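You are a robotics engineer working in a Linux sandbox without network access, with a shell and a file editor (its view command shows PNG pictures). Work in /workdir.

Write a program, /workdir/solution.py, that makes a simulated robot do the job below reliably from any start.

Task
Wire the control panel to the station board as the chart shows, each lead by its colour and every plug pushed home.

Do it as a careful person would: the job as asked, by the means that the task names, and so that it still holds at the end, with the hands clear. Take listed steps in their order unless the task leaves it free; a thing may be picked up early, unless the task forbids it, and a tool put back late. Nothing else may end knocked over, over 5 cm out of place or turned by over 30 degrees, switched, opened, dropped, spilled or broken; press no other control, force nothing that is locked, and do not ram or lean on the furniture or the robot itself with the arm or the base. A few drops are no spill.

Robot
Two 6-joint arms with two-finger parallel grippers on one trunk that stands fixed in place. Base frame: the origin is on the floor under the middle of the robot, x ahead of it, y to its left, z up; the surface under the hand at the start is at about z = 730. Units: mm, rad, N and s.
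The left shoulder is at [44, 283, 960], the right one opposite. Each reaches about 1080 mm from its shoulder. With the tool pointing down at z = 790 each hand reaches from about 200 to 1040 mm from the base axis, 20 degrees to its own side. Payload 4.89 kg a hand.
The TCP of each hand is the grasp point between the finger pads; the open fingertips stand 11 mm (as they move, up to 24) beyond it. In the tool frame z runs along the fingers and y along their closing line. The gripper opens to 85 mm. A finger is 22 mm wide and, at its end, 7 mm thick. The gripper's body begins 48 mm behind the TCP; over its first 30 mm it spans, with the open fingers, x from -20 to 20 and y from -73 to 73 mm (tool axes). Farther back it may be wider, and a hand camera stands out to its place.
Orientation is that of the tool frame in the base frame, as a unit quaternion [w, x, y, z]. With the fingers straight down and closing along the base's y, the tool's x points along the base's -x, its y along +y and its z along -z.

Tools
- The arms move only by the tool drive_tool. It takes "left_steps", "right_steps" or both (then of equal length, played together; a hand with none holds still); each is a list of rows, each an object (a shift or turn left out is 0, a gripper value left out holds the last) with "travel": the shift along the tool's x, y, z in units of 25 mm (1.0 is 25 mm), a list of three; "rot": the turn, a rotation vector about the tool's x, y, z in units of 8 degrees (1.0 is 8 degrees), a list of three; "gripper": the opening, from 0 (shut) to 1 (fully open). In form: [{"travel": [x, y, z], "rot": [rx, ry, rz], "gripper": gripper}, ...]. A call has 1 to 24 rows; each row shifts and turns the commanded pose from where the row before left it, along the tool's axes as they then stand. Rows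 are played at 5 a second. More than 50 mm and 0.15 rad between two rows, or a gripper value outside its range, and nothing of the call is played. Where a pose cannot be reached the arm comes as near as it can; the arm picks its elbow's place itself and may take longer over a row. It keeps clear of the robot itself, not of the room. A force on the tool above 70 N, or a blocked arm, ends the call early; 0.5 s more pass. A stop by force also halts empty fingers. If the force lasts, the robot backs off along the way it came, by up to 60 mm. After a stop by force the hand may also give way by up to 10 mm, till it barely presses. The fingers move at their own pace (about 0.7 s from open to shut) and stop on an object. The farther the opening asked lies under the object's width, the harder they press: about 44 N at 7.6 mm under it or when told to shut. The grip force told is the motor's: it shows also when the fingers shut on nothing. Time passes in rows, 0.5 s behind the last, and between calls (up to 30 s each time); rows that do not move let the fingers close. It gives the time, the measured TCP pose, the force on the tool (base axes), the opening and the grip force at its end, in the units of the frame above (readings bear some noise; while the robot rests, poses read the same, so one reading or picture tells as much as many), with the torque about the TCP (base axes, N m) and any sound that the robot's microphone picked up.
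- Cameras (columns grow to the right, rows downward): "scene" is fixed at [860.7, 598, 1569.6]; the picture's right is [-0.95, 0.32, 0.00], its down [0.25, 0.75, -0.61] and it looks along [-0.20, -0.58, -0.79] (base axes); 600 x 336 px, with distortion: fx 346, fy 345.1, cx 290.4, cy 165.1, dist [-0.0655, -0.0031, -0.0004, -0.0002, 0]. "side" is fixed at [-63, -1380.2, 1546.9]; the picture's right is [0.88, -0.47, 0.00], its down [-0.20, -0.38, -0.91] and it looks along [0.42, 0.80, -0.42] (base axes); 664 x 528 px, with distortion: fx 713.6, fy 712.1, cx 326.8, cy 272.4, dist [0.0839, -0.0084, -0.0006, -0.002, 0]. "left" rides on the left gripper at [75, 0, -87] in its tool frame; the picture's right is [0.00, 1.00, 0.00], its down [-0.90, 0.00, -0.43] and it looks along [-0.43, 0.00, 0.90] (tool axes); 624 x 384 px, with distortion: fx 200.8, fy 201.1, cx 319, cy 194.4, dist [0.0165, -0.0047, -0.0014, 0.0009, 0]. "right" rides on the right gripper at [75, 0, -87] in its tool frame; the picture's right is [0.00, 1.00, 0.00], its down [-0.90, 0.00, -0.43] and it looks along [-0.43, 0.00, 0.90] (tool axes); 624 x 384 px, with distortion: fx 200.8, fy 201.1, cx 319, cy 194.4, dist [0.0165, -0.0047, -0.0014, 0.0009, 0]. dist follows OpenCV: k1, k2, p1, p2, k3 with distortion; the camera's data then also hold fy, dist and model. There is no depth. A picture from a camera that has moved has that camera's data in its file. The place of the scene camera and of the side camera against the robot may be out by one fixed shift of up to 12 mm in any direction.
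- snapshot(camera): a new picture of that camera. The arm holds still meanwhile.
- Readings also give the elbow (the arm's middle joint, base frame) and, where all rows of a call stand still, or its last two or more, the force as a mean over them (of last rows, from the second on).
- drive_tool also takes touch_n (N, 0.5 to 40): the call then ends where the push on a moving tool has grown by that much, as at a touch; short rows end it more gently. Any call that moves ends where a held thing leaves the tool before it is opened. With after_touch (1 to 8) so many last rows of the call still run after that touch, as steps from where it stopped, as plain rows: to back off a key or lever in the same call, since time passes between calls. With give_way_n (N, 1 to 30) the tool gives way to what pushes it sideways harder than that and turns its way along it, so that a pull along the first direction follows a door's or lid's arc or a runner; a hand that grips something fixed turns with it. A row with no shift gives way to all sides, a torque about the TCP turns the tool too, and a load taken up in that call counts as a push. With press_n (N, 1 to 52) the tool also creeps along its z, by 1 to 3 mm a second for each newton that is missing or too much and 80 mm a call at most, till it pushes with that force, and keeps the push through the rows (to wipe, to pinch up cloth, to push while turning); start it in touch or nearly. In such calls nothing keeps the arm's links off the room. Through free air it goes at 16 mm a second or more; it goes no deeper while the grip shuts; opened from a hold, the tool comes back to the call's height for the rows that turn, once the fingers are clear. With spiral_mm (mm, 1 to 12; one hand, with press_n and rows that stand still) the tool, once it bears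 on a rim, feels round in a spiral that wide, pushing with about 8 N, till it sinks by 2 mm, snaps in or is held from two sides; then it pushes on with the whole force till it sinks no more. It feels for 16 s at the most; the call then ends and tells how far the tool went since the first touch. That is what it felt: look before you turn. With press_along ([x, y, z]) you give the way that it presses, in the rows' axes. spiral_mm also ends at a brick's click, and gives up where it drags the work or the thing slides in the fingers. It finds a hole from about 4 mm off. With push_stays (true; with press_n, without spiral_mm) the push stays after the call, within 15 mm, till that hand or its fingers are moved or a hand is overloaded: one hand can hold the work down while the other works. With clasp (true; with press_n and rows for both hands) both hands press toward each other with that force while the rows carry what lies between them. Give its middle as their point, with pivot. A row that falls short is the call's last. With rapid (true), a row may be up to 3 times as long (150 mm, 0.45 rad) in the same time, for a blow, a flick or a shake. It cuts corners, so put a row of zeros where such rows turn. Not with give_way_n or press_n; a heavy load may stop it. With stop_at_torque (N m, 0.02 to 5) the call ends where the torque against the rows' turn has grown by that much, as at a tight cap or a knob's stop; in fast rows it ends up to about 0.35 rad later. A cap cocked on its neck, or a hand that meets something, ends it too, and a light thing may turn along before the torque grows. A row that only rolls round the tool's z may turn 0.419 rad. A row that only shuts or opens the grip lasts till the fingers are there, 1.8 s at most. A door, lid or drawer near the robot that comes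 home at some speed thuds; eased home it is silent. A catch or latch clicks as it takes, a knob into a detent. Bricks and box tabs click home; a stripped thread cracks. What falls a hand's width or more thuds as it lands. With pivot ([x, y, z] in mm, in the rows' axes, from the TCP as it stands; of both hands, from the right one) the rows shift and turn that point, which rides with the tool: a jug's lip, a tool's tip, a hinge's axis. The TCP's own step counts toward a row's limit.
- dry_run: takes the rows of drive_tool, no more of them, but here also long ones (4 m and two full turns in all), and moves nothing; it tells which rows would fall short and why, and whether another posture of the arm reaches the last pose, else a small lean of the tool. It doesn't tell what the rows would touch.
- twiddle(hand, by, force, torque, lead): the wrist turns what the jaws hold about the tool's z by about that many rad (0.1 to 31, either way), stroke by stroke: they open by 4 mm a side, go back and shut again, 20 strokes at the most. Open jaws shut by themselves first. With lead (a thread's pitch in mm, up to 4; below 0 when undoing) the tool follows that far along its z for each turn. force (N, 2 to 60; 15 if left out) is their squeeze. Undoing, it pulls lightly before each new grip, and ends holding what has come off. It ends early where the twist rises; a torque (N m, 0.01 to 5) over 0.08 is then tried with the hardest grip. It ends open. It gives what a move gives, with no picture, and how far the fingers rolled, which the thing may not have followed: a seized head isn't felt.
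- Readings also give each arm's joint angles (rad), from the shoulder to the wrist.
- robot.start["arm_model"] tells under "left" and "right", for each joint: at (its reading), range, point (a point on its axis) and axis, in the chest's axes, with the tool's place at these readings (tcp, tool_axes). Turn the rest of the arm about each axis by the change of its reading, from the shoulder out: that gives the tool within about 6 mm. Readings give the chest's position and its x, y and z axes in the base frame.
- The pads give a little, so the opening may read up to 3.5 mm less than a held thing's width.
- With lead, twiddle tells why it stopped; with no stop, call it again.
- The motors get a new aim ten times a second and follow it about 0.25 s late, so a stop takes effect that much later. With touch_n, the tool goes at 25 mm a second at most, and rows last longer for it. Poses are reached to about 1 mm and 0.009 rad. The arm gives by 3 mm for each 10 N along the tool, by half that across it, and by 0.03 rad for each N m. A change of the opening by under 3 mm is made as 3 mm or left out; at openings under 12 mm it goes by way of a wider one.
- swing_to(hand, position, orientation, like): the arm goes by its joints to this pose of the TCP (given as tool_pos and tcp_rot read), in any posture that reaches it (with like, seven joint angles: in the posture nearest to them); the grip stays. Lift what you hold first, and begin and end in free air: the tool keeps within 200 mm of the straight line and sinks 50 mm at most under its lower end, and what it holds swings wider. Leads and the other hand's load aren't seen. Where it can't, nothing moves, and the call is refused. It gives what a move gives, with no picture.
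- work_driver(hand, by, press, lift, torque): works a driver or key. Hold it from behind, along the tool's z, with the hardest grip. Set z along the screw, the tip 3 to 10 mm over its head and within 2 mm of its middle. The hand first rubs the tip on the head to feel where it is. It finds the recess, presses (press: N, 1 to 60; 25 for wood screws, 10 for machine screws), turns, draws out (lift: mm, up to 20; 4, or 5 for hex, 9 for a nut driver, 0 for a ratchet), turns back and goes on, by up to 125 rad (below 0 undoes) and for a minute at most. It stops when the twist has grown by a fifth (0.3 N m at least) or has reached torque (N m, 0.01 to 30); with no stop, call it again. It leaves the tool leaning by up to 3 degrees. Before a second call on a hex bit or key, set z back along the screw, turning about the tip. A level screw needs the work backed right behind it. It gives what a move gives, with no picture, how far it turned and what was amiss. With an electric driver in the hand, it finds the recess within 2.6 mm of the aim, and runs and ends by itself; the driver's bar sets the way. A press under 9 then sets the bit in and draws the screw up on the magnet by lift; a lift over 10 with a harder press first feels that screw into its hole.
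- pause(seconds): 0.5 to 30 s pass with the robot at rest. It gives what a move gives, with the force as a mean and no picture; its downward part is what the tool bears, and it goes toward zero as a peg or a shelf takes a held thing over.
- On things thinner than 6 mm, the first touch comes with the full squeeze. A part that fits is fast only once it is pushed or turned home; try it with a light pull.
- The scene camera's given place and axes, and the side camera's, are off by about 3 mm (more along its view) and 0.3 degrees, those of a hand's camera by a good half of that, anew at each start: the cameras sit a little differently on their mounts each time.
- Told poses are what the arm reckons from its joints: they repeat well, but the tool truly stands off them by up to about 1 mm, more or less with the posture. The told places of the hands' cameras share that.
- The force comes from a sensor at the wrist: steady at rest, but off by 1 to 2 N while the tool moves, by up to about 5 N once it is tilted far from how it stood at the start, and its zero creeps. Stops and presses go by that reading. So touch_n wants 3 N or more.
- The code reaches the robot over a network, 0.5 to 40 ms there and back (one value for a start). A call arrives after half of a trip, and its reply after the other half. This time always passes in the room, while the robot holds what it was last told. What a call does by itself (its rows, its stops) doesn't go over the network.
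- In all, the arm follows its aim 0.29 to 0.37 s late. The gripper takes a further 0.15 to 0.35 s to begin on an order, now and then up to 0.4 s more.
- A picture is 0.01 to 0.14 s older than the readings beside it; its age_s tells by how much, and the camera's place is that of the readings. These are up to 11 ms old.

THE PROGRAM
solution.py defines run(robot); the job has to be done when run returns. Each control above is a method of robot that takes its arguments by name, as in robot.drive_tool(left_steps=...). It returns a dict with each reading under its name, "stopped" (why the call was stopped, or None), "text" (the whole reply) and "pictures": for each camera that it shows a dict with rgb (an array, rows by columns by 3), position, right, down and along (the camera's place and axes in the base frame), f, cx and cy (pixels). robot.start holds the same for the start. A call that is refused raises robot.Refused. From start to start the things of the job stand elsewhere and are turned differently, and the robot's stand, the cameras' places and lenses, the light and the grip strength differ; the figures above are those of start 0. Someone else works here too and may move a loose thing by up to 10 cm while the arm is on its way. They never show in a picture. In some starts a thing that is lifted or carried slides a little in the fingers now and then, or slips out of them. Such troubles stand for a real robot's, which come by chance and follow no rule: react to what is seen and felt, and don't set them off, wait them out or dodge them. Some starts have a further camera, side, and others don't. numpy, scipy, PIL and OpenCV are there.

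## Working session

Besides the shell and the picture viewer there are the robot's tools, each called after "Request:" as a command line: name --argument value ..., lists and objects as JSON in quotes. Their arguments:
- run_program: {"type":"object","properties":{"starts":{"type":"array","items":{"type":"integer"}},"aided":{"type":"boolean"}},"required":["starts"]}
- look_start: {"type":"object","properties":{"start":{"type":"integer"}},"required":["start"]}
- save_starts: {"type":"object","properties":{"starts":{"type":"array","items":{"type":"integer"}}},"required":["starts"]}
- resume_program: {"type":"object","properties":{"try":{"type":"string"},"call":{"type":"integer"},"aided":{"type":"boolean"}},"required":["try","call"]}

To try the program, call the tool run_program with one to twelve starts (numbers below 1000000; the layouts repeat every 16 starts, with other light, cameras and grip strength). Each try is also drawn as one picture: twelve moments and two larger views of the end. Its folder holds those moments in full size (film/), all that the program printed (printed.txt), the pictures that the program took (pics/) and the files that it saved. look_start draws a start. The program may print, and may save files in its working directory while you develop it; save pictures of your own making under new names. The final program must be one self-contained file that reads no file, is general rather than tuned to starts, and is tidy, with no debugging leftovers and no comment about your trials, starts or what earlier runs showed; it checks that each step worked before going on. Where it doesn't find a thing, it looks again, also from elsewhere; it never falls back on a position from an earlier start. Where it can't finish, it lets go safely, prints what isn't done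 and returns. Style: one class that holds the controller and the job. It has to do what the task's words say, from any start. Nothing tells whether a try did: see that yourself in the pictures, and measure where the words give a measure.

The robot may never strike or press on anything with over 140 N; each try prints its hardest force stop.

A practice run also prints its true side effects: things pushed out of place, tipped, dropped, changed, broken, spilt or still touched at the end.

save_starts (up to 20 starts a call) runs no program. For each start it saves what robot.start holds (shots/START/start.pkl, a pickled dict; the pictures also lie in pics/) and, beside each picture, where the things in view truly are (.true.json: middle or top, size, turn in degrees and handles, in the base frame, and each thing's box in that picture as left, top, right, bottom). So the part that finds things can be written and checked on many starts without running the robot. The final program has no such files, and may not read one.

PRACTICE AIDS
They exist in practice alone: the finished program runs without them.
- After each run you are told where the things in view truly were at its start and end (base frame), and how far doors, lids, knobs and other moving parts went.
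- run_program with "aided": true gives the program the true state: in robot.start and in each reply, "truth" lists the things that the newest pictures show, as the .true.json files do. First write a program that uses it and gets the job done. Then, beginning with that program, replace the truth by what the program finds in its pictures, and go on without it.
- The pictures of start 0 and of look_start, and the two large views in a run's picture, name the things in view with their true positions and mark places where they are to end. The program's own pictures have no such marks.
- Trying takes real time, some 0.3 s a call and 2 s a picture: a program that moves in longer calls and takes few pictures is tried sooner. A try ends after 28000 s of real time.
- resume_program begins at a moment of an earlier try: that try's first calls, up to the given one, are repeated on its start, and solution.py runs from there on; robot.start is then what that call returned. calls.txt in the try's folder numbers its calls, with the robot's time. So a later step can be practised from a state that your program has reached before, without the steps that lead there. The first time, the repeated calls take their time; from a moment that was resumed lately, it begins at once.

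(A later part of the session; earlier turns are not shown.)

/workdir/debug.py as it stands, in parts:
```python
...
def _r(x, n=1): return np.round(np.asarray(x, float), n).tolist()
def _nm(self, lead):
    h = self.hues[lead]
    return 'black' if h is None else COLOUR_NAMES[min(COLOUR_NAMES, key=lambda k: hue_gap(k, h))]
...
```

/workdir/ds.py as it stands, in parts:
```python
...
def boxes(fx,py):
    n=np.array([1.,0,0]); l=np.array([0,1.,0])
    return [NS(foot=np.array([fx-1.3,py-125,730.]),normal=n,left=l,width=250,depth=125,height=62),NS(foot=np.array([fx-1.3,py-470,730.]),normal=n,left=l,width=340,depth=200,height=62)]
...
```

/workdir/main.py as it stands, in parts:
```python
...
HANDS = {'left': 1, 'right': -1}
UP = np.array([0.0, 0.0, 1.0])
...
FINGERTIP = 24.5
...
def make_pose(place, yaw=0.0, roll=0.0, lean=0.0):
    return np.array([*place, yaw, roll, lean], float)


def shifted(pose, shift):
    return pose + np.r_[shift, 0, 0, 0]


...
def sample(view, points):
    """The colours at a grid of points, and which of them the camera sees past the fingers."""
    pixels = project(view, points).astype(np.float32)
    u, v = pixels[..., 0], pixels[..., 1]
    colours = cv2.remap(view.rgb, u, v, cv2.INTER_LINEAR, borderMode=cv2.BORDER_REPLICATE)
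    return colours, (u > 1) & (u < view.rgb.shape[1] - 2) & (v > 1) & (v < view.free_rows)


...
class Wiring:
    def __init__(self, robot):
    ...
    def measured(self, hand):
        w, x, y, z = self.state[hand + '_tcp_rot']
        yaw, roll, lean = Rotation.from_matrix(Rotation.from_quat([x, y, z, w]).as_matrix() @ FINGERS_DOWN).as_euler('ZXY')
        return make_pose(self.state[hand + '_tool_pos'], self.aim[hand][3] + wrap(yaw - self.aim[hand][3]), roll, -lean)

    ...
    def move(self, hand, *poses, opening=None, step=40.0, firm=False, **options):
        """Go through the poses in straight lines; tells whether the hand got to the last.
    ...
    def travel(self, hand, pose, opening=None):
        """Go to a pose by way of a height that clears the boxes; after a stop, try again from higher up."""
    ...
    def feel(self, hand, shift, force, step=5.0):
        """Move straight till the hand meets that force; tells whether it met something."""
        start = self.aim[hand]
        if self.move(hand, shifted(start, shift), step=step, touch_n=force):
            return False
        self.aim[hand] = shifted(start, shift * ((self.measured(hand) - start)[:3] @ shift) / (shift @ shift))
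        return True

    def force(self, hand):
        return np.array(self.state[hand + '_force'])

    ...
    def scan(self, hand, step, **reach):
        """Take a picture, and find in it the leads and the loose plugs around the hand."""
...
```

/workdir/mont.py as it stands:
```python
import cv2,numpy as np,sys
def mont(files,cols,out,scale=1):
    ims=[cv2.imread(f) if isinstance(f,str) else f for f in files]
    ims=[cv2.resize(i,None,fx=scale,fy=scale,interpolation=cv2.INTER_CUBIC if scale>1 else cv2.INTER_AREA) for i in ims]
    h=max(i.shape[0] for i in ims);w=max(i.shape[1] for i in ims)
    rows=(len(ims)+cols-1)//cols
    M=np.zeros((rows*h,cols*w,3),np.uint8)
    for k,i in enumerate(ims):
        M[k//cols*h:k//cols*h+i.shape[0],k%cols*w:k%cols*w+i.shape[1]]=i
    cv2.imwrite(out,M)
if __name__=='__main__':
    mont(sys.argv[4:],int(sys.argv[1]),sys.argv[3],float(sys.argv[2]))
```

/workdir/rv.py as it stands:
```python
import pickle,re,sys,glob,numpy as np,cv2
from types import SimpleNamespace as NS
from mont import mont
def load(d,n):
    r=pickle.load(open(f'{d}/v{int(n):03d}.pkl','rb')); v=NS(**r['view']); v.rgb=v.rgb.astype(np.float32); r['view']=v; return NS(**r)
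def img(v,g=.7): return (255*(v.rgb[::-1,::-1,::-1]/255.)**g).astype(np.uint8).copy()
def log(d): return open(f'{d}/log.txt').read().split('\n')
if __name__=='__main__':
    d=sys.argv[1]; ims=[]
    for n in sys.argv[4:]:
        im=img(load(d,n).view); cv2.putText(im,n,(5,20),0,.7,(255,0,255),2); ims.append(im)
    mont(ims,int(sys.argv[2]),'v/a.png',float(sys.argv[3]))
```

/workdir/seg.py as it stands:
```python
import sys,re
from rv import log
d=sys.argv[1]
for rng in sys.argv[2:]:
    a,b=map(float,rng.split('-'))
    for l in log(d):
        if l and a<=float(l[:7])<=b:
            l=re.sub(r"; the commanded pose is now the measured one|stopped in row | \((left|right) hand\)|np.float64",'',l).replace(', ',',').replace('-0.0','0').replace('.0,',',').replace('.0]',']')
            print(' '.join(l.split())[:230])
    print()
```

```bash
cd /workdir && python seg.py runs/012_start43 70-114 222-245 370-385 && python seg.py runs/012_start41 40-63
```

```text
70.8 c42 l 3 [] [739.1,155.8,782.2] [0,0,-1] F [-15.3,3.6,2.4] w 14.0 ['heard: snap']
72.0 c43 l 3 [] [739.6,155.8,782.3] [0,0,-1] F [-22.4,5.8,3.6] w 14.0
73.1 c44 l 2 [] [739.3,155.8,782] [0,0,0] F [-1.5,2.6,-1.4] w 14.0
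73.1 c44 PUSH True
74.4 c45 l 1 [] [739.7,154.9,783.1] [0,0,0] F [-0.8,-0.1,0.2] w 26.0
75.5 c46 l 2 [] [739.7,154.9,818.9] [0,0,0] F [-0.3,0.1,-0.5] w 26.0
75.5 c46 RESULT yellow panel True c0.5 p1 f18 [-0.7,-0.3,0.7]
77.8 c47 l 8 [] [647.5,334.5,960.1] [0,0,0] F [0.2,-0.7,0.2] w 85.2
78.9 c48 r 2 [] [646.9,-212.6,959.9] [0,0,0] F [0.6,0.2,0] w 85.2
78.9 c49 look 13 left
78.9 c50 look 14 right
78.9 c50 LOOSE 9/9 redR(608,-312,-93,0.01) redL(739,266,65,0.07) blaL(609,437,80,0.02) blaR(516,-154,-91,0.27) bluL(690,418,86,0.05) bluR(729,-179,-85,0.06) greL(643,464,91,0.01) greR(668,-131,-92,0.09) yelR(597,-246,-95,0.03)
78.9 c50 WIRE red panel
83.3 c51 l 11 [] [743,275.2,818.2] [66,0,0] F [-0.5,-0.4,0.5] w 29.5
83.3 c52 look 15 left
83.3 c52 GRIP [740.6,269.1,736.8] 68.4 0.0 (6.93,[728.2,264.3,761.1],[68.4,-22,0],21,[-9,0,24.2])
85.7 c53 l 5 [] [728.2,263.7,818] [68,-22,0] F [-0.4,1.2,0.3] w 20.8
89.0 c54 l 13 ['touch_n'] [728,263.8,761.1] [68,-22,0] F [-1,0.6,0.7] w 20.8
90.7 c55 l 1 [] [727.2,264.1,766.3] [68,-22,0] F [-1.1,0.8,1.9] w 0.0 ['1: the held thing left the tool']
92.2 c56 l 1 [] [726.3,264.3,766.1] [68,-22,0] F [-4,0.7,1.9] w 25.5
93.5 c57 l 3 [] [727.6,264.4,817.5] [68,-22,0] F [-0.8,0.6,-0.3] w 26.0
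93.5 c57 RESULT red panel False c6.9 SLIP takeX(w0)
96.7 c58 l 12 [] [648.2,334.5,959] [0,0,0] F [-0.4,-0.6,0] w 84.8
97.8 c59 r 2 [] [646.9,-212.7,959.9] [0,0,0] F [-0.1,-0.3,-0.1] w 85.2
97.8 c60 look 16 left
97.8 c61 look 17 right
97.8 c61 LOOSE 9/9 redR(608,-312,-93,0.02) redL(741,268,59,0.07) blaL(609,437,80,0.04) blaR(516,-154,-91,0.28) bluL(691,418,86,0.04) bluR(729,-179,-85,0.06) greL(644,463,92,0.02) greR(668,-131,-92,0.07) yelR(597,-246,-95,0.04)
97.8 c61 WIRE red panel
102.0 c62 l 10 [] [745.9,276.7,816.8] [60,0,0] F [-0.6,-0.1,0.5] w 30.0
102.0 c63 look 18 left
102.0 c63 GRIP [740.8,269.1,736.8] 63.5 0.01 (6.3,[728,265.4,761.1],[63.5,-22,0],21,[-9,0,24.2])
104.4 c64 l 5 [] [727.8,265.8,817.2] [64,-22,0] F [-0.5,0.5,0.7] w 20.8
107.7 c65 l 13 ['touch_n'] [728.2,265.7,760.6] [64,-22,0] F [-1,0.1,0.5] w 20.8
109.0 c66 l 1 [] [728.1,265.7,760.8] [64,-22,0] F [-0.9,0.4,1.6] w 14.5
110.8 c67 l 10 ['touch_n'] [727.8,265.6,795] [64,-22,0] F [-1.2,0.6,0.5] w 0.0 ['8: the held thing left the tool']
112.1 c68 l 1 [] [727.2,265.9,795.1] [64,-22,0] F [-4,1.2,0.6] w 25.5
113.2 c69 l 2 [] [727.1,265.8,817.4] [64,-22,0] F [-1,0.6,-0.3] w 26.0
113.2 c69 RESULT red panel False c6.3 SLIP takeX(w0)

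222.6 c133 l 1 [] [738.6,203.4,779.6] [0,0,0] F [-0.3,-0.2,0.3] w 26.0
223.7 c134 l 2 [] [738.1,204,818.9] [0,0,0] F [-0.1,-0.2,-0.1] w 26.0
223.7 c134 RESULT green panel True c1.1 p1 f14 [-2.7,0.4,0.7]
225.8 c135 l 7 [] [647.5,334.3,960.4] [0,0,0] F [0.1,-0.6,0] w 85.2
226.8 c136 r 2 [] [645.5,-213,961.1] [0,0,0] F [0.4,0.1,-0.9] w 85.2
226.8 c137 look 31 left
226.8 c138 look 32 right
226.8 c138 LOOSE 6/6 redR(605,-312,-92,0.01) redL(738,270,64,0.06) blaL(611,440,71,0.03) bluL(690,418,85,0.04) bluR(729,-179,-85,0.05) greR(696,-176,-72,0.03)
226.8 c138 WIRE blue board
231.4 c139 r 13 [] [727.9,-190.2,819.5] [-85,0,0] F [0.4,-0.2,-0.3] w 30.5
231.4 c140 look 33 right
231.4 c140 GRIP [728.7,-180.7,736.9] -86.9 0.0 None
233.1 c141 r 2 [] [728,-190.2,819.5] [-85,0,0] F [0.4,-0.3,-0.5] w 30.5
233.1 c141 RESULT blue board False nogrip
234.2 c142 l 2 [] [647.6,334.2,960.3] [0,0,0] F [-0.1,-0.7,0.2] w 85.2
237.5 c143 r 13 [] [645.6,-213.3,961.2] [0,0,0] F [1.2,0.2,-1.2] w 84.8
237.5 c144 look 34 left
237.5 c145 look 35 right
237.5 c145 LOOSE 6/6 redR(605,-312,-92,0.02) redL(738,270,64,0.05) blaL(611,440,71,0.02) bluL(691,418,85,0.04) bluR(729,-179,-84,0.05) greR(696,-176,-72,0.03)
237.5 c145 WIRE blue board
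242.0 c146 r 13 [] [728.7,-190.6,819.4] [-85,0,0] F [0.1,0.1,-0.3] w 29.5
242.0 c147 look 36 right
242.0 c147 GRIP [728.6,-180.5,736.9] -86.9 0.0 None
243.7 c148 r 2 [] [728.6,-190.6,819.5] [-85,0,0] F [0.4,0.2,-0.4] w 29.5
243.7 c148 RESULT blue board False nogrip
244.8 c149 l 2 [] [647.6,334.1,960.3] [0,0,0] F [0.2,-0.4,0.2] w 85.2

370.6 c224 l 10 [] [648.2,334.5,958.9] [0,0,0] F [-0.2,-0.5,0.1] w 85.2
371.7 c225 r 2 [] [647.2,-213.1,962.4] [0,0,0] F [0,0.7,-0.3] w 85.2
371.7 c226 look 52 left
371.7 c227 look 53 right
371.7 c227 LOOSE 3/3 redL(742,288,49,0.02) blaL(611,441,71,0.03) bluR(731,-212,-99,0.05)
371.7 c227 WIRE blue board
376.6 c228 r 15 [] [730.2,-221.8,821.3] [-100,0,0] F [0.4,0.2,-0.2] w 30.0
376.6 c229 look 54 right
376.6 c229 GRIP [730.3,-212.3,736.9] -95.9 0.31 (3.54,[721,-207.3,761.2],[-95.9,22,0],21,[-4,0,24.2])
378.7 c230 r 5 [] [721.9,-207.2,820.9] [-96,22,0] F [-1.1,-0.4,-1.1] w 20.8
382.0 c231 r 13 ['touch_n'] [722.1,-207.6,764.7] [-96,22,0] F [-1.2,0,-0.4] w 20.8
383.3 c232 r 1 [] [722.1,-207.6,764.7] [-96,22,0] F [-0.7,0,-0.7] w 26.0
384.6 c233 r 3 [] [721.5,-207.3,820.9] [-96,22,0] F [-1.2,-0.8,-1.5] w 26.0
384.6 c233 RESULT blue board False c3.5 takeX(w21)

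42.5 c24 l 10 [] [822.1,162.8,1060.8] [0,0,61] F [-2.1,-0.4,-0.9] w 84.9
42.5 c25 look 8 left
42.5 c25 SURVEY table {'left': (729.7),'right': (729.4)} namespace(front=(-284.0),left=(248.0),right=(-625.0)) [4.4,-1,220,130,50.5]
42.5 c25 panel [803.6,302.8,729.6] -0.19 249.0 [803.9,395.8,760.6] [803.3,208.4,760.6]
42.5 c25 board [804.7,-41.7,729.6] 0.11 339.0 [804.5,84.4,757.9] [804.9,-134.9,757.9]
42.5 c25 [('red','panel',396.0),('black','panel',349.0),('blue','panel',302.0),('green','panel',255.0),('yellow','panel',208.0),('red','board',30.0),('black','board',84.0),('blue','board',-80.0),('green','board',-135.0),('yellow',
45.3 c26 l 10 [] [693.1,391,960.3] [0,0,0] F [0,-0.6,0] w 84.9
46.4 c27 r 2 [] [691.7,-162,960.5] [0,0,0] F [0,0.5,-0.2] w 85.2
46.4 c28 look 9 left
46.4 c29 look 10 right
46.4 c29 LOOSE 10/10 redL(663,392,89,0.00) redR(659,-212,-90,0.02) blaR(554,-276,-89,0.04) blaL(549,327,91,0.13) bluL(728,348,88,0.04) bluR(747,-246,-85,0.06) greL(650,479,83,0.01) greR(588,-119,-96,0.01) yelL(741,495,90,0.05) yel
46.4 c29 WIRE yellow board
50.8 c30 r 11 [] [796.7,-111,817.9] [-68,0,0] F [-0.6,-0.4,0.1] w 30.1
50.8 c31 look 11 right
50.8 c31 GRIP [793.4,-100.8,736.4] -72.4 0.01 None
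52.4 c32 r 2 [] [796.7,-111.1,817.8] [-68,0,0] F [-0.5,-0.4,0] w 30.1
52.4 c32 RESULT yellow board False nogrip
53.5 c33 l 2 [] [693.2,390.7,960.3] [0,0,0] F [0.2,-0.5,0] w 84.9
56.4 c34 r 11 [] [691.8,-162.1,960.2] [0,0,0] F [0.6,0,-0.1] w 85.2
56.4 c35 look 12 left
56.4 c36 look 13 right
56.4 c36 LOOSE 10/10 redL(663,392,88,0.00) redR(659,-212,-90,0.02) blaR(553,-277,-90,0.08) blaL(549,327,91,0.11) bluR(747,-246,-85,0.04) bluL(728,350,88,0.05) greL(650,480,83,0.01) greR(588,-119,-96,0.02) yelL(741,495,90,0.06) yel
56.4 c36 WIRE yellow board
60.8 c37 r 11 [] [795.3,-110.2,817.6] [-69,0,0] F [-0.2,0,0.6] w 30.4
60.8 c38 look 14 right
60.8 c38 GRIP [793.7,-101,736.4] -72.5 0.01 None
62.5 c39 r 2 [] [795.4,-110.2,817.7] [-69,0,0] F [0.2,0.2,0.7] w 30.4
62.5 c39 RESULT yellow board False nogrip
```

```bash
cd /workdir && python seg.py runs/012_start47 58-80 360-393 && python seg.py runs/012_start44 268-282 400-423
```

```text
61.7 c36 l 18 [] [716.8,249.9,781.3] [0,0,0] F [0.2,0.3,-0.1] w 14.0
61.7 c37 look 12 left
67.2 c38 l 24 ['touch_n'] [732.4,250.4,780.8] [0,0,0] F [-3.2,0.3,-1.6] w 14.0
67.2 c38 HOLE False pokes 0
69.2 c39 l 7 [] [711.1,250.1,781.1] [0,0,0] F [-0.2,0.3,-0.4] w 14.0
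73.0 c40 l 16 [] [680.5,307.2,802.5] [93,0,0] F [0.1,-0.1,-0.4] w 14.0
75.6 c41 l 10 ['touch_n'] [680,307.3,758.4] [93,0,0] F [-0.2,0.1,0.1] w 14.0
77.0 c42 l 1 [] [680,307.3,758.5] [93,0,0] F [-0.3,0.1,0.4] w 26.0
78.2 c43 l 3 [] [679.9,307.4,819.3] [93,0,0] F [0.6,0.1,-0.5] w 26.0
78.2 c43 RESULT blue panel False c0.0 p0X

360.6 c214 r 3 [] [730.3,-183.7,781.6] [0,0,0] F [-13.3,-5.5,1.6] w 14.0
361.9 c215 r 3 [] [731.4,-183.3,781.7] [0,0,-1] F [-17.3,-6.2,2.6] w 14.0
363.1 c216 r 3 [] [735.2,-183.7,781.8] [0,0,0] F [-13.5,-5.9,1] w 14.0 ['heard: snap']
364.3 c217 r 3 [] [735.3,-183.8,781.9] [0,0,-1] F [-22.5,-6.7,1.2] w 14.0
365.3 c218 r 2 [] [735.1,-183.8,781.6] [0,0,0] F [-0.1,-4.3,-3.7] w 14.0
365.3 c218 PUSH True
366.9 c219 r 1 [] [735.1,-183.9,781.7] [0,0,0] F [-0.5,0,0.7] w 26.0
367.9 c220 r 2 [] [735.1,-181.8,820.4] [0,0,0] F [-0.4,0,0.7] w 26.0
367.9 c220 RESULT green board True c0.0 p1 f17 [-3.3,-2.3,1.4]
368.9 c221 l 2 [] [642,339.8,962.3] [0,0,-1] F [-0.1,0.4,1] w 85.3
370.8 c222 r 6 [] [640.4,-219.7,961.1] [0,0,0] F [-0.4,0.2,0.2] w 85.3
370.8 c223 look 45 left
370.8 c224 look 46 right
370.8 c224 LOOSE 2/2 blaL(492,387,92,0.05) blaR(570,-376,-10,0.29)
370.8 c224 WIRE black board
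373.4 c225 r 7 [] [580.7,-377.3,820.1] [-10,0,0] F [-0.4,-0.2,1] w 30.0
373.4 c226 look 47 right
374.8 c227 r 2 [] [598.5,-378.7,820.1] [-8,0,0] F [-0.5,-0.4,0.9] w 30.0
374.8 c228 look 48 right
376.3 c229 r 2 [] [616,-379.5,819.6] [-8,0,0] F [-0.9,-0.5,0.7] w 30.0
376.3 c230 look 49 right
377.8 c231 r 2 [] [616,-379.6,819.7] [-8,0,0] F [-0.9,-0.4,0.7] w 30.0
377.8 c231 RESULT black board False
378.8 c232 l 2 [] [642,339.9,962.4] [0,0,-1] F [0,0,0.3] w 85.3
380.8 c233 r 7 [] [640,-219.6,961.7] [0,0,0] F [-0.8,-0.4,0] w 85.3
380.8 c234 look 50 left
380.8 c235 look 51 right
380.8 c235 LOOSE 2/2 blaL(492,387,92,0.06) blaR(663,-375,-12,0.32)
380.8 c235 WIRE black board
383.5 c236 r 7 [] [673.3,-376.3,820.6] [-12,0,0] F [-0.4,0.2,0.7] w 30.0
383.5 c237 look 52 right
383.5 c237 GRIP [677.1,-378.1,737.6] -7.4 0.22 (0,[673.2,-377.6,757.1],[-7.4,0,0],30,[-4,0,19.5])
384.9 c238 r 2 [] [673.4,-376.4,820.4] [-7,0,0] F [-0.4,0,0.7] w 30.0
388.3 c239 r 14 ['touch_n'] [673.8,-376.3,759.3] [-7,0,0] F [-0.3,-0.2,1.2] w 30.0
389.7 c240 r 1 [] [673.8,-376.3,759.3] [-7,0,0] F [-0.3,-0.1,0.9] w 0.0
390.9 c241 r 1 [] [673.8,-376.3,759.3] [-7,0,0] F [-0.4,-0.3,1.5] w 26.0
392.1 c242 r 3 [] [673.4,-376,820.6] [-7,0,0] F [-0.4,0,0.5] w 26.0
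392.1 c242 RESULT black board False c0.0 takeX(w0)

271.9 c163 r 17 [] [822,-234.5,786.5] [0,0,1] F [-0.6,0.3,0.1] w 13.9
275.8 c164 r 15 [] [672.6,-302.1,800.6] [-85,0,0] F [-0.6,0.5,0.2] w 13.9
278.5 c165 r 10 ['touch_n'] [672.9,-302.3,759.1] [-85,0,0] F [-2.3,-0.8,5] w 13.9
280.2 c166 r 1 [] [672.9,-302.3,759.1] [-85,0,0] F [-0.6,-0.3,0.2] w 25.9
281.4 c167 r 3 [] [672.7,-302.2,818.2] [-85,0,0] F [-0.6,0.7,0.2] w 25.9
281.4 c167 RESULT green board False c0.0

400.2 c240 l 1 [] [618.3,389.4,757.9] [90,-1,0] F [0.3,0.4,0.6] w 13.9
402.9 c241 l 10 ['touch_n'] [618.6,389.5,801.7] [90,-1,0] F [0.7,0.3,-0.2] w 13.9
407.1 c242 l 18 [] [822.1,245.8,785.1] [0,0,1] F [0.6,0,0.3] w 13.9
407.1 c243 look 52 left
409.9 c244 l 24 ['touch_n'] [827.1,245.6,784.7] [0,0,1] F [-0.4,0.2,-0.2] w 13.9 ["11: the force on the tool changed by as much as was asked; the commanded pose now lies on the row's line,as far along as the tool got"]
411.3 c245 l 4 [] [827.4,245.6,785.2] [0,0,0] F [-18.6,1.3,4] w 13.9
412.6 c246 l 3 [] [823.4,245.5,782.9] [0,0,0] F [0.3,-0.4,0.1] w 13.9
412.6 c246 HOLE False pokes 1
413.9 c247 l 3 [] [815,245.8,782.3] [0,0,0] F [0.7,0.1,-0.1] w 13.9
417.7 c248 l 16 [] [617.1,391.1,801] [89,0,0] F [0.8,0,0.1] w 13.9
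420.4 c249 l 10 ['touch_n'] [617.5,390.7,757.9] [89,0,0] F [-0.5,0.9,2.3] w 13.9
421.6 c250 l 1 [] [617.5,391,757] [90,0,0] F [1.4,0,0.1] w 25.9
422.9 c251 l 3 [] [617.4,390.9,817.3] [90,0,0] F [0.3,0.5,-0.3] w 25.9
422.9 c251 RESULT black panel False c0.0 p1X
```

```bash
cd /workdir && python rv.py runs/012_start47 2 1 46 52 && cp v/a.png v/b.png && python rv.py runs/012_start43 2 1 15 33 && python - <<'E'
import cv2,numpy as np
cv2.imwrite('v/a.png',np.vstack([cv2.imread('v/b.png'),cv2.imread('v/a.png')]))
E
```

```text
(no output)
```

View /workdir/v/a.png

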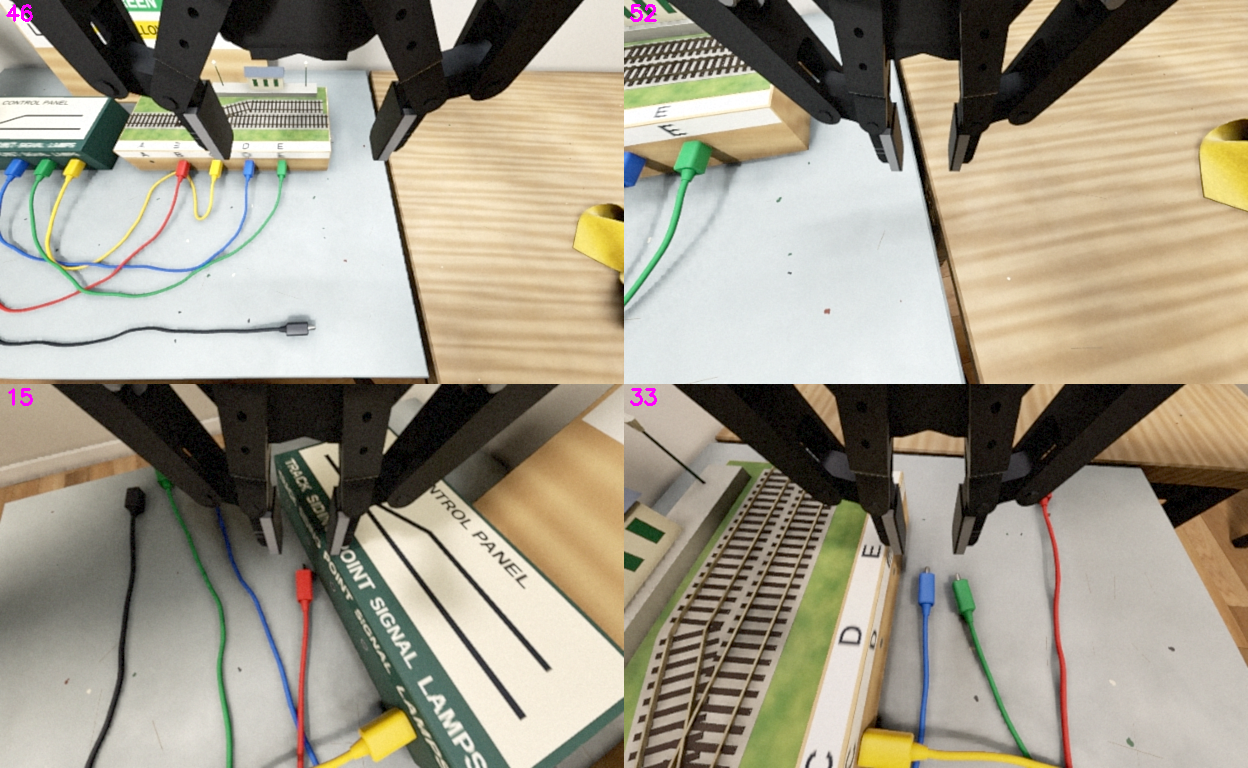

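```bash
cd /workdir && cat > resume.py <<'E'

# ======================= RESUME harness (development only)
def resumed(robot, path):
    r = _pk.load(open(path, 'rb'))
    w = Wiring.__new__(Wiring)
    st = dict(robot.start); st.setdefault('arm_model', {h: {'point': [[0, 0, 0]]} for h in HANDS})
    class R:
        start = st
        def __getattr__(self, k): return getattr(robot, k)
    w.__init__(R())
    w.column = r['column']; w.table_z = r['table_z']; w.boxes = r['boxes']; w.edges = r['edges']; w.hues = r['hues']; w.sockets = r['sockets']
    w.aim[r['hand']] = r['aim']
    return w
E
cat > x1.py <<'E'
def run(robot):
    w = resumed(robot, '/workdir/runs/012_start41/v011.pkl')
    hand = 'right'; box = w.boxes[hand]
    def near():
        sc = w.scan(hand, 0.8, reach=(-110, 60, 110))
        print([(_nm(w, p.lead), _r(p.place), _r(np.degrees(p.yaw)), _r(p.misfit, 2)) for p in sc.plugs])
        return [p for p in sc.plugs if _nm(w, p.lead) == 'yellow'][0]
    p = near(); hover = w.aim[hand]
    d = (box.foot - p.place) @ box.normal
    top = make_pose(p.place - box.normal * max(16.5 - d, 0) + UP * (7 + FINGERTIP), box.yaw)
    print(d, top)
    w.move(hand, shifted(top, UP * (hover[2] - top[2])), opening=0)
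    print(w.feel(hand, UP * (top[2] - 6 - hover[2]), 4.0), w.measured(hand), w.force(hand))
    w.move(hand, shifted(w.aim[hand], -UP * 1)); print(w.measured(hand), w.force(hand))
    for k in range(3):
        w.move(hand, shifted(w.aim[hand], -box.normal * 15), step=5.0, firm=True); print(w.measured(hand), w.force(hand))
    w.travel(hand, shifted(hover, -box.normal * 30), 30)
    near()
E
cat main.py debug.py resume.py x1.py > solution.py
```

```text
(no output)
```

Request:
resume_program --try "012_start41" --call 31

```text
start 41: the program ran to its end; ended at 67 s after 9 calls; force stops 0; side effects: none; picture: runs/013_start41/film.png
truly, at the start (base frame, mm): red lead middle [664.0, 89.0, 733.0]; red plug middle [664.0, 390.0, 737.0], turned -61.0 degrees; red plug middle [662.0, -212.0, 737.0], turned -56.0 degrees; black lead middle [554.0, 23.0, 733.0]; black plug middle [550.0, 325.0, 737.0], turned -35.0 degrees; black plug middle [556.0, -278.0, 737.0], turned -127.0 degrees; blue lead middle [735.0, 51.0, 734.0]; blue plug middle [728.0, 350.0, 737.0], turned -160.0 degrees; blue plug middle [750.0, -248.0, 737.0], turned -149.0 degrees; green lead middle [622.0, 178.0, 733.0]; green plug middle [651.0, 478.0, 737.0], turned -42.0 degrees; green plug middle [591.0, -121.0, 737.0], turned -133.0 degrees; yellow lead middle [752.0, 193.0, 733.0]; yellow plug middle [741.0, 493.0, 737.0], turned -177.0 degrees; yellow plug middle [794.0, -103.0, 737.0], turned -155.0 degrees
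truly, at the end (base frame, mm): red lead middle [664.0, 89.0, 733.0]; red plug middle [664.0, 390.0, 737.0], turned -61.0 degrees; red plug middle [662.0, -212.0, 737.0], turned -56.0 degrees; black lead middle [554.0, 23.0, 733.0]; black plug middle [550.0, 325.0, 737.0], turned -35.0 degrees; black plug middle [556.0, -278.0, 737.0], turned -127.0 degrees; blue lead middle [735.0, 52.0, 733.0]; blue plug middle [728.0, 351.0, 737.0], turned 147.0 degrees; blue plug middle [750.0, -248.0, 737.0], turned -157.0 degrees; green lead middle [622.0, 178.0, 733.0]; green plug middle [651.0, 478.0, 737.0], turned -42.0 degrees; green plug middle [591.0, -121.0, 737.0], turned -133.0 degrees; yellow lead middle [750.0, 194.0, 733.0]; yellow plug middle [741.0, 493.0, 737.0], turned -147.0 degrees; yellow plug middle [776.0, -105.0, 737.0], turned 167.0 degrees
[('yellow', [793.3, -100.6, 736.4], -72.5, 0.01)]
11.516534254742313 [ 7.88355748e+02 -1.00610232e+02  7.67900000e+02  1.94698716e-03
  0.00000000e+00  0.00000000e+00]
True [ 7.88700000e+02 -1.01100000e+02  7.67600000e+02 -1.99398340e-03
  2.00597928e-03  5.99798205e-03] [ 0.1 -0.2  1.3]
[ 7.88700000e+02 -1.01100000e+02  7.67500000e+02 -1.99398340e-03
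  2.00597928e-03  5.99798205e-03] [ 0.4 -0.1  3.1]
[ 7.73800000e+02 -1.01000000e+02  7.67700000e+02 -1.99398340e-03
  2.00597928e-03  5.99798205e-03] [2.2 0.  2.7]
[ 7.58000000e+02 -1.01500000e+02  7.67300000e+02 -1.99998133e-03
  5.99994000e-06  5.99997600e-03] [-0.1 -1.7  4.1]
[ 7.43500000e+02 -1.01100000e+02  7.66400000e+02 -1.99398340e-03
  2.00597928e-03  5.99798205e-03] [ 0.2 -0.5  0.2]
[('yellow', [775.7, -103.6, 736.4], -77.3, 0.0)]
```

```bash
cd /workdir && cat > x1.py <<'E'
def run(robot):
    w = resumed(robot, '/workdir/runs/012_start41/v011.pkl')
    hand = 'right'; box = w.boxes[hand]
    def near(nm, at):
        w.travel(hand, make_pose(np.r_[at[0], at[1] - 10, 818], -np.pi / 2), 30)
        sc = w.scan(hand, 0.8, reach=(-110, 60, 110))
        return min([p for p in sc.plugs if _nm(w, p.lead) == nm], key=lambda p: p.misfit)
    for nm, at, dz, step, sgn in (('yellow', (794, -103), 0, 5, -1), ('yellow', None, 3, 5, -1), ('blue', (750, -248), 0, 15, -1), ('blue', None, 2, 2, 1), ('red', (662, -212), 5, 5, 1), ('red', None, 1, 5, -1)):
        p = near(nm, at) if at else q
        d = (box.foot - p.place) @ box.normal
        top = make_pose(p.place - box.normal * max(16.5 - d, 0) + UP * (7 + FINGERTIP), box.yaw)
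        w.move(hand, shifted(top, UP * (818 - top[2])), opening=0)
        w.feel(hand, UP * (top[2] - 6 - 818), 4.0)
        w.move(hand, shifted(w.aim[hand], -UP * (dz + .5)), firm=True); f0 = w.force(hand)
        w.move(hand, shifted(w.aim[hand], sgn * box.normal * 12), step=step, firm=True); f1 = w.force(hand); z = w.measured(hand)[2]
        w.move(hand, shifted(w.aim[hand], UP * 50))
        q = near(nm, p.place)
        print(nm, dz, step, f0, f1, z, _r(q.place - p.place), _r(np.degrees(q.yaw - p.yaw)))
E
cat main.py debug.py resume.py x1.py > solution.py
```

```text
(no output)
```

Request:
resume_program --try "012_start41" --call 31

```text
start 41: the program ran to its end; ended at 146 s after 48 calls; force stops 0; side effects: none; picture: runs/014_start41/film.png
truly, at the start (base frame, mm): red lead middle [664.0, 89.0, 733.0]; red plug middle [664.0, 390.0, 737.0], turned -61.0 degrees; red plug middle [662.0, -212.0, 737.0], turned -56.0 degrees; black lead middle [554.0, 23.0, 733.0]; black plug middle [550.0, 325.0, 737.0], turned -35.0 degrees; black plug middle [556.0, -278.0, 737.0], turned -127.0 degrees; blue lead middle [735.0, 51.0, 734.0]; blue plug middle [728.0, 350.0, 737.0], turned -160.0 degrees; blue plug middle [750.0, -248.0, 737.0], turned -149.0 degrees; green lead middle [622.0, 178.0, 733.0]; green plug middle [651.0, 478.0, 737.0], turned -42.0 degrees; green plug middle [591.0, -121.0, 737.0], turned -133.0 degrees; yellow lead middle [752.0, 193.0, 733.0]; yellow plug middle [741.0, 493.0, 737.0], turned -177.0 degrees; yellow plug middle [794.0, -103.0, 737.0], turned -155.0 degrees
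truly, at the end (base frame, mm): red lead middle [665.0, 89.0, 733.0]; red plug middle [664.0, 390.0, 737.0], turned 14.0 degrees; red plug middle [669.0, -212.0, 737.0], turned 30.0 degrees; black lead middle [554.0, 23.0, 733.0]; black plug middle [550.0, 325.0, 737.0], turned -35.0 degrees; black plug middle [556.0, -278.0, 737.0], turned -127.0 degrees; blue lead middle [736.0, 51.0, 733.0]; blue plug middle [728.0, 350.0, 737.0], turned 167.0 degrees; blue plug middle [753.0, -248.0, 737.0], turned -176.0 degrees; green lead middle [622.0, 178.0, 733.0]; green plug middle [651.0, 478.0, 737.0], turned -42.0 degrees; green plug middle [591.0, -121.0, 737.0], turned -133.0 degrees; yellow lead middle [751.0, 194.0, 733.0]; yellow plug middle [741.0, 493.0, 737.0], turned -146.0 degrees; yellow plug middle [776.0, -105.0, 737.0], turned -80.0 degrees
yellow 0 5 [ 1.1  0.4 -0.1] [ 1.6 -0.3  2.8] 767.3 [-7.3, -1.2, 0.0] -2.5
yellow 3 5 [-1.3 -1.3  6.7] [ 3.4 -0.5  6.8] 767.6 [-10.2, -1.0, 0.0] -3.5
blue 0 15 [-0.1 -0.1  3.4] [ 1.9 -0.7  1.9] 767.4 [-8.6, 0.1, 0.0] -4.2
blue 2 2 [-0.6 -0.6  5.1] [-3.9  1.5  6.8] 767.5 [11.4, -0.3, -0.0] 1.8
red 5 5 [-3.7 -1.2 11.9] [-8.4  0.2 14.8] 767.8 [10.9, -0.1, -0.0] 2.2
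red 1 5 [-0.4  0.   2.3] [-0.5 -0.6  4.5] 767.6 [-3.8, -0.1, 0.0] -1.2
```

```bash
cd /workdir
cat > drift.py <<'E'
import sys,glob,numpy as np
from rv import load
for d in sys.argv[1:]:
    for h in ('left','right'):
        o=[]
        for f in sorted(glob.glob(d+'/v*.pkl')):
            r=load(d,f[-7:-4])
            if r.hand==h and r.aim[2]<800:
                e=r.meas-r.aim; o.append('%.1f,%.1f,%.1f/%.0f,%.0f,%.0f'%(*e[:3],*(1000*e[3:])))
        print(d[-2:],h[0],' | '.join(o))
E
python drift.py runs/012_start{36,37,39,41,44,47}; grep -h "commanded" runs/012_start44/log.txt | sed 's/.*\[["'"'"']//' | sed 's/[0-9]\+/N/g' | sort | uniq -c
```

```text
36 l 0.1,0.5,1.0/-2,-2,4 | -0.5,0.1,2.2/0,-2,6 | -1.4,-0.1,1.0/-2,-4,-4 | -0.2,0.4,2.5/2,2,-2 | -0.2,0.3,2.9/8,-2,-0
36 r -0.0,0.8,0.3/-2,-4,2 | 0.4,-0.2,0.5/-8,2,-1 | -1.1,-1.1,0.8/-9,-2,4 | -0.7,-0.8,0.4/-5,-2,3 | -0.7,-1.2,3.0/-4,-6,4
37 l 0.7,0.5,0.4/1,2,4 | -0.7,0.5,0.5/1,0,6 | -0.5,0.1,1.6/5,2,6 | -0.5,-0.3,3.3/3,-6,8 | -0.1,-0.9,-0.2/-7,4,-4
37 r 1.0,0.1,1.4/-1,0,2 | 0.5,0.5,3.0/-3,4,4 | 0.6,-0.2,0.8/-3,4,-0 | -0.2,-0.8,1.6/-3,6,4 | -0.1,-0.9,3.0/-5,2,4
39 l -0.5,-0.8,0.8/3,-2,-0 | -0.4,-0.5,1.9/-1,0,-2 | -0.8,0.2,2.8/-1,0,-2 | 0.4,-0.5,0.3/-3,2,-0 | -0.2,0.4,0.1/-3,6,-0
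39 r -1.0,0.1,2.1/-3,8,4 | 0.0,0.2,2.5/3,4,-2 | -0.2,-0.3,2.8/1,4,-2 | -0.6,-0.7,3.5/1,-0,6 | -0.1,-1.1,-1.9/-1,-2,-4
41 l 0.5,0.2,1.5/3,-2,2 | 0.0,0.4,2.3/1,-2,6 | 0.3,-0.3,2.6/7,-2,8 | -0.1,-0.5,0.1/-3,-6,0 | -1.2,-0.4,0.8/-1,-6,0
41 r 0.7,1.2,0.9/-4,8,-0 | -1.0,0.7,1.3/-4,6,-4 | -1.0,0.6,2.3/-4,6,-2 | -0.7,0.1,2.7/-6,4,-4
44 l -0.3,0.9,-0.2/-3,8,2 | 0.4,0.8,0.9/1,6,2 | -0.0,-0.5,1.3/1,-4,4 | 0.1,-0.5,2.9/5,-0,10 | 0.6,-0.5,3.9/3,-2,10 | -0.7,-0.3,-0.4/3,2,0
44 r -0.5,-0.5,-0.0/-0,2,6 | -0.6,-0.4,1.2/4,4,10 | 0.3,0.6,3.5/-0,2,8 | 0.1,0.5,-0.5/-0,4,-0 | -0.3,-0.5,0.4/-0,-2,-2
47 l -0.9,0.1,0.6/-1,4,-2 | 0.0,-0.0,1.3/-1,-2,-4 | -0.1,1.5,1.8/-1,-4,-8 | -0.1,1.3,1.8/-3,-4,-4 | -1.0,0.0,1.6/-6,-4,-14 | -0.2,0.8,-0.3/3,0,-2
47 r -1.2,0.7,0.6/2,4,4 | 0.5,1.9,0.9/2,-0,4 | -0.2,2.0,1.6/6,6,8 | 0.5,1.4,1.5/4,-0,6 | -1.1,1.5,2.4/4,-4,4
      7 stopped in row N (left hand): the force on the tool changed by as much as was asked; the commanded pose now lies on the row's line, as far along as the tool got"]
      6 stopped in row N (right hand): the force on the tool changed by as much as was asked; the commanded pose now lies on the row's line, as far along as the tool got"]
```

```bash
cd /workdir && cat > miss.py <<'E'
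import sys,re
from rv import log
for d in sys.argv[1:]:
    o=[];last=0
    for l in log(d):
        m=re.search(r'look (\d+)',l)
        if m: last=int(m[1])
        m=re.search(r'LOOSE (\d+)/(\d+) (.*)',l)
        if m:
            bad=[x for x in m[3].split() if float(x.split(',')[-1][:-1])>0.25]
            if m[1]!=m[2] or bad: o.append('v%d %s/%s %s'%(last-1,m[1],m[2],' '.join(bad)))
    print(d[-2:],' | '.join(o))
E
python miss.py runs/011_start* runs/012_start*
```

```text
32 v9 10/10 blaL(509,261,88,0.30) | v13 9/9 blaL(509,261,88,0.30) | v17 8/8 blaL(509,261,88,0.30) | v21 7/7 blaL(509,261,88,0.31) | v25 6/6 blaL(509,261,86,0.26) | v29 5/5 blaL(509,262,86,0.30) | v33 4/4 blaL(509,261,86,0.27)
33 
34 
35 
36 v37 3/3 blaR(687,-208,91,0.35) | v41 2/2 blaR(686,-230,-81,0.26)
37 v9 10/10 blaR(507,-186,-87,0.33) | v13 9/9 blaR(506,-187,-87,0.33) | v17 8/8 blaR(506,-187,-87,0.34) | v21 7/7 blaR(506,-187,-87,0.32) | v25 6/6 blaR(506,-187,-88,0.34) | v29 5/5 blaR(506,-187,-87,0.33) | v32 5/5 blaR(506,-187,-87,0.33) | v36 4/4 blaR(506,-186,-89,0.38) | v40 3/3 blaR(506,-186,-89,0.39) | v43 3/3 blaR(511,-172,-94,0.37) | v47 2/2 blaR(513,-155,-85,0.28)
38 v9 10/10 blaR(575,-32,-98,0.27) | v13 9/9 blaR(575,-32,-97,0.28) | v17 8/8 blaR(568,-34,-96,0.26) | v20 8/8 blaR(569,-38,-91,0.31) | v24 7/7 blaR(569,-38,-91,0.30) | v27 7/7 blaR(567,-33,-88,0.29) | v31 6/6 blaR(567,-35,-89,0.27) | v35 5/5 blaR(567,-36,-90,0.31) | v39 4/4 blaR(564,-35,-90,0.31) | v43 3/3 blaR(561,-64,-88,0.33)
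39 v9 10/10 blaR(494,-139,-89,0.30) | v13 9/9 blaR(494,-139,-89,0.28) | v17 8/8 blaR(494,-139,-89,0.29) | v21 7/7 blaR(494,-135,-89,0.28) | v25 6/6 blaR(494,-139,-88,0.31) | v44 2/2 blaR(494,-138,-89,0.37)
40 
41 v34 6/6 blaR(553,-196,-112,0.26) | v38 5/5 blaR(557,-159,-96,0.33) | v42 4/4 blaR(557,-159,-96,0.34)
42 v13 9/9 blaR(553,-230,-88,0.27) | v17 8/8 blaR(553,-230,-88,0.26) | v45 1/1 blaR(553,-198,-89,0.33)
43 v9 10/10 blaR(516,-154,-91,0.26) | v13 9/9 blaR(516,-154,-91,0.27) | v16 9/9 blaR(516,-154,-91,0.28) | v19 9/9 blaR(517,-154,-91,0.27)
44 v10 10/10 blaR(645,-231,-82,0.32) | v14 9/9 blaR(645,-231,-82,0.32) | v18 8/8 blaR(645,-229,-83,0.35) | v22 7/7 blaR(645,-231,-81,0.35)
45 
46 v17 8/8 blaR(557,-166,-91,0.30) | v21 7/7 blaR(557,-166,-91,0.29) | v33 4/4 blaR(556,-168,-92,0.26)
47 v13 10/10 blaR(512,-376,-11,0.33) | v21 8/8 blaR(574,-376,-10,0.26) | v25 7/7 blaR(512,-376,-11,0.34) | v29 6/6 blaR(585,-375,-12,0.28) | v37 4/4 blaR(517,-376,-11,0.33) | v41 3/3 blaR(585,-375,-11,0.28) | v45 2/2 blaR(570,-376,-10,0.29) | v50 2/2 blaR(663,-375,-12,0.32) | v53 2/2 blaR(516,-210,-87,0.36)
```

```bash
cd /workdir && nproc && cat > off.py <<'E'
import importlib,sys,glob,pickle,numpy as np,cv2
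from rv import load
def fake(M,r):
    w=M.Wiring.__new__(M.Wiring)
    w.table_z=r.table_z; w.boxes=r.boxes; w.edges=r.edges; w.hues=r.hues; w.sockets=r.sockets; w.column=r.column; w.aim={r.hand:r.aim}
    w.look=lambda h: r.view
    for s in w.sockets:
        for k,v in (('stuck',False),): s.__dict__.setdefault(k,v)
    return w
def views(d):
    for f in sorted(glob.glob(d+'/v*.pkl')):
        n=int(f[-7:-4]); r=load(d,n)
        if r.sockets and r.aim[2]>805: yield n,r
def scan(M,r):
    w=fake(M,r)
    return w.scan(r.hand,1.5) if r.aim[2]>900 else w.scan(r.hand,0.8,reach=(-95,45,75))
E
cat > b1.py <<'E'
import main as M, off, numpy as np, cv2
from rv import load
from mont import mont
ims=[]
for d,n,at in (('012_start47',46,(516,-212)),('012_start37',37,(506,-186)),('012_start36',38,(687,-208)),('012_start44',19,(645,-229)),('011_start32',9,(509,261)),('012_start47',46,(570,-376))):
    r=load('runs/'+d,n); w=off.fake(M,r); sc=off.scan(M,r)
    k=r.hues.index(None)
    i,j=np.unravel_index(np.argmin(np.linalg.norm(sc.points[...,:2]-at,axis=-1)),sc.seen.shape)
    col,_=M.sample(r.view,sc.points); sl=np.s_[max(i-30,0):i+30,max(j-30,0):j+30]
    a=cv2.resize(col[sl][...,::-1].astype(np.uint8),(200,200)); b=cv2.resize(np.repeat((sc.maps[k][sl]*255).astype(np.uint8)[...,None],3,2),(200,200))
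    print(d,n,np.round(sc.maps[k][i-6:i+7,j],2), r.edges)
    ims.append(np.vstack([a,b]))
cv2.imwrite('v/a.png',np.hstack(ims))
E
python b1.py
```

```text
2
012_start47 46 [0.31 0.39 0.59 0.69 0.5  0.41 0.4  0.37 0.31 0.21 0.21 0.45 0.  ] namespace(front=np.float64(-287.0), left=np.float64(251.0), right=np.float64(-628.0))
012_start37 37 [0.37 0.45 0.62 0.71 0.51 0.42 0.4  0.36 0.29 0.22 0.24 0.45 0.09] namespace(front=np.float64(-284.0), left=np.float64(251.0), right=np.float64(-625.0))
012_start36 38 [0.   0.   0.   0.   0.29 0.39 0.43 0.57 0.69 0.66 0.54 0.14 0.  ] namespace(front=np.float64(-299.0), left=np.float64(254.0), right=np.float64(-619.0))
012_start44 19 [0.   0.25 0.6  0.59 0.61 0.74 0.58 0.52 0.5  0.46 0.35 0.23 0.18] namespace(front=np.float64(-293.0), left=np.float64(248.0), right=np.float64(-619.0))
011_start32 9 [0.3  0.45 0.54 0.57 0.63 0.68 0.83 0.77 0.59 0.48 0.39 0.26 0.13] namespace(front=np.float64(-287.0), left=np.float64(251.0), right=np.float64(-619.0))
012_start47 46 [0. 0. 0. 0. 0. 0. 0. 0. 0. 0. 0. 0. 0.] namespace(front=np.float64(-287.0), left=np.float64(251.0), right=np.float64(-628.0))
```

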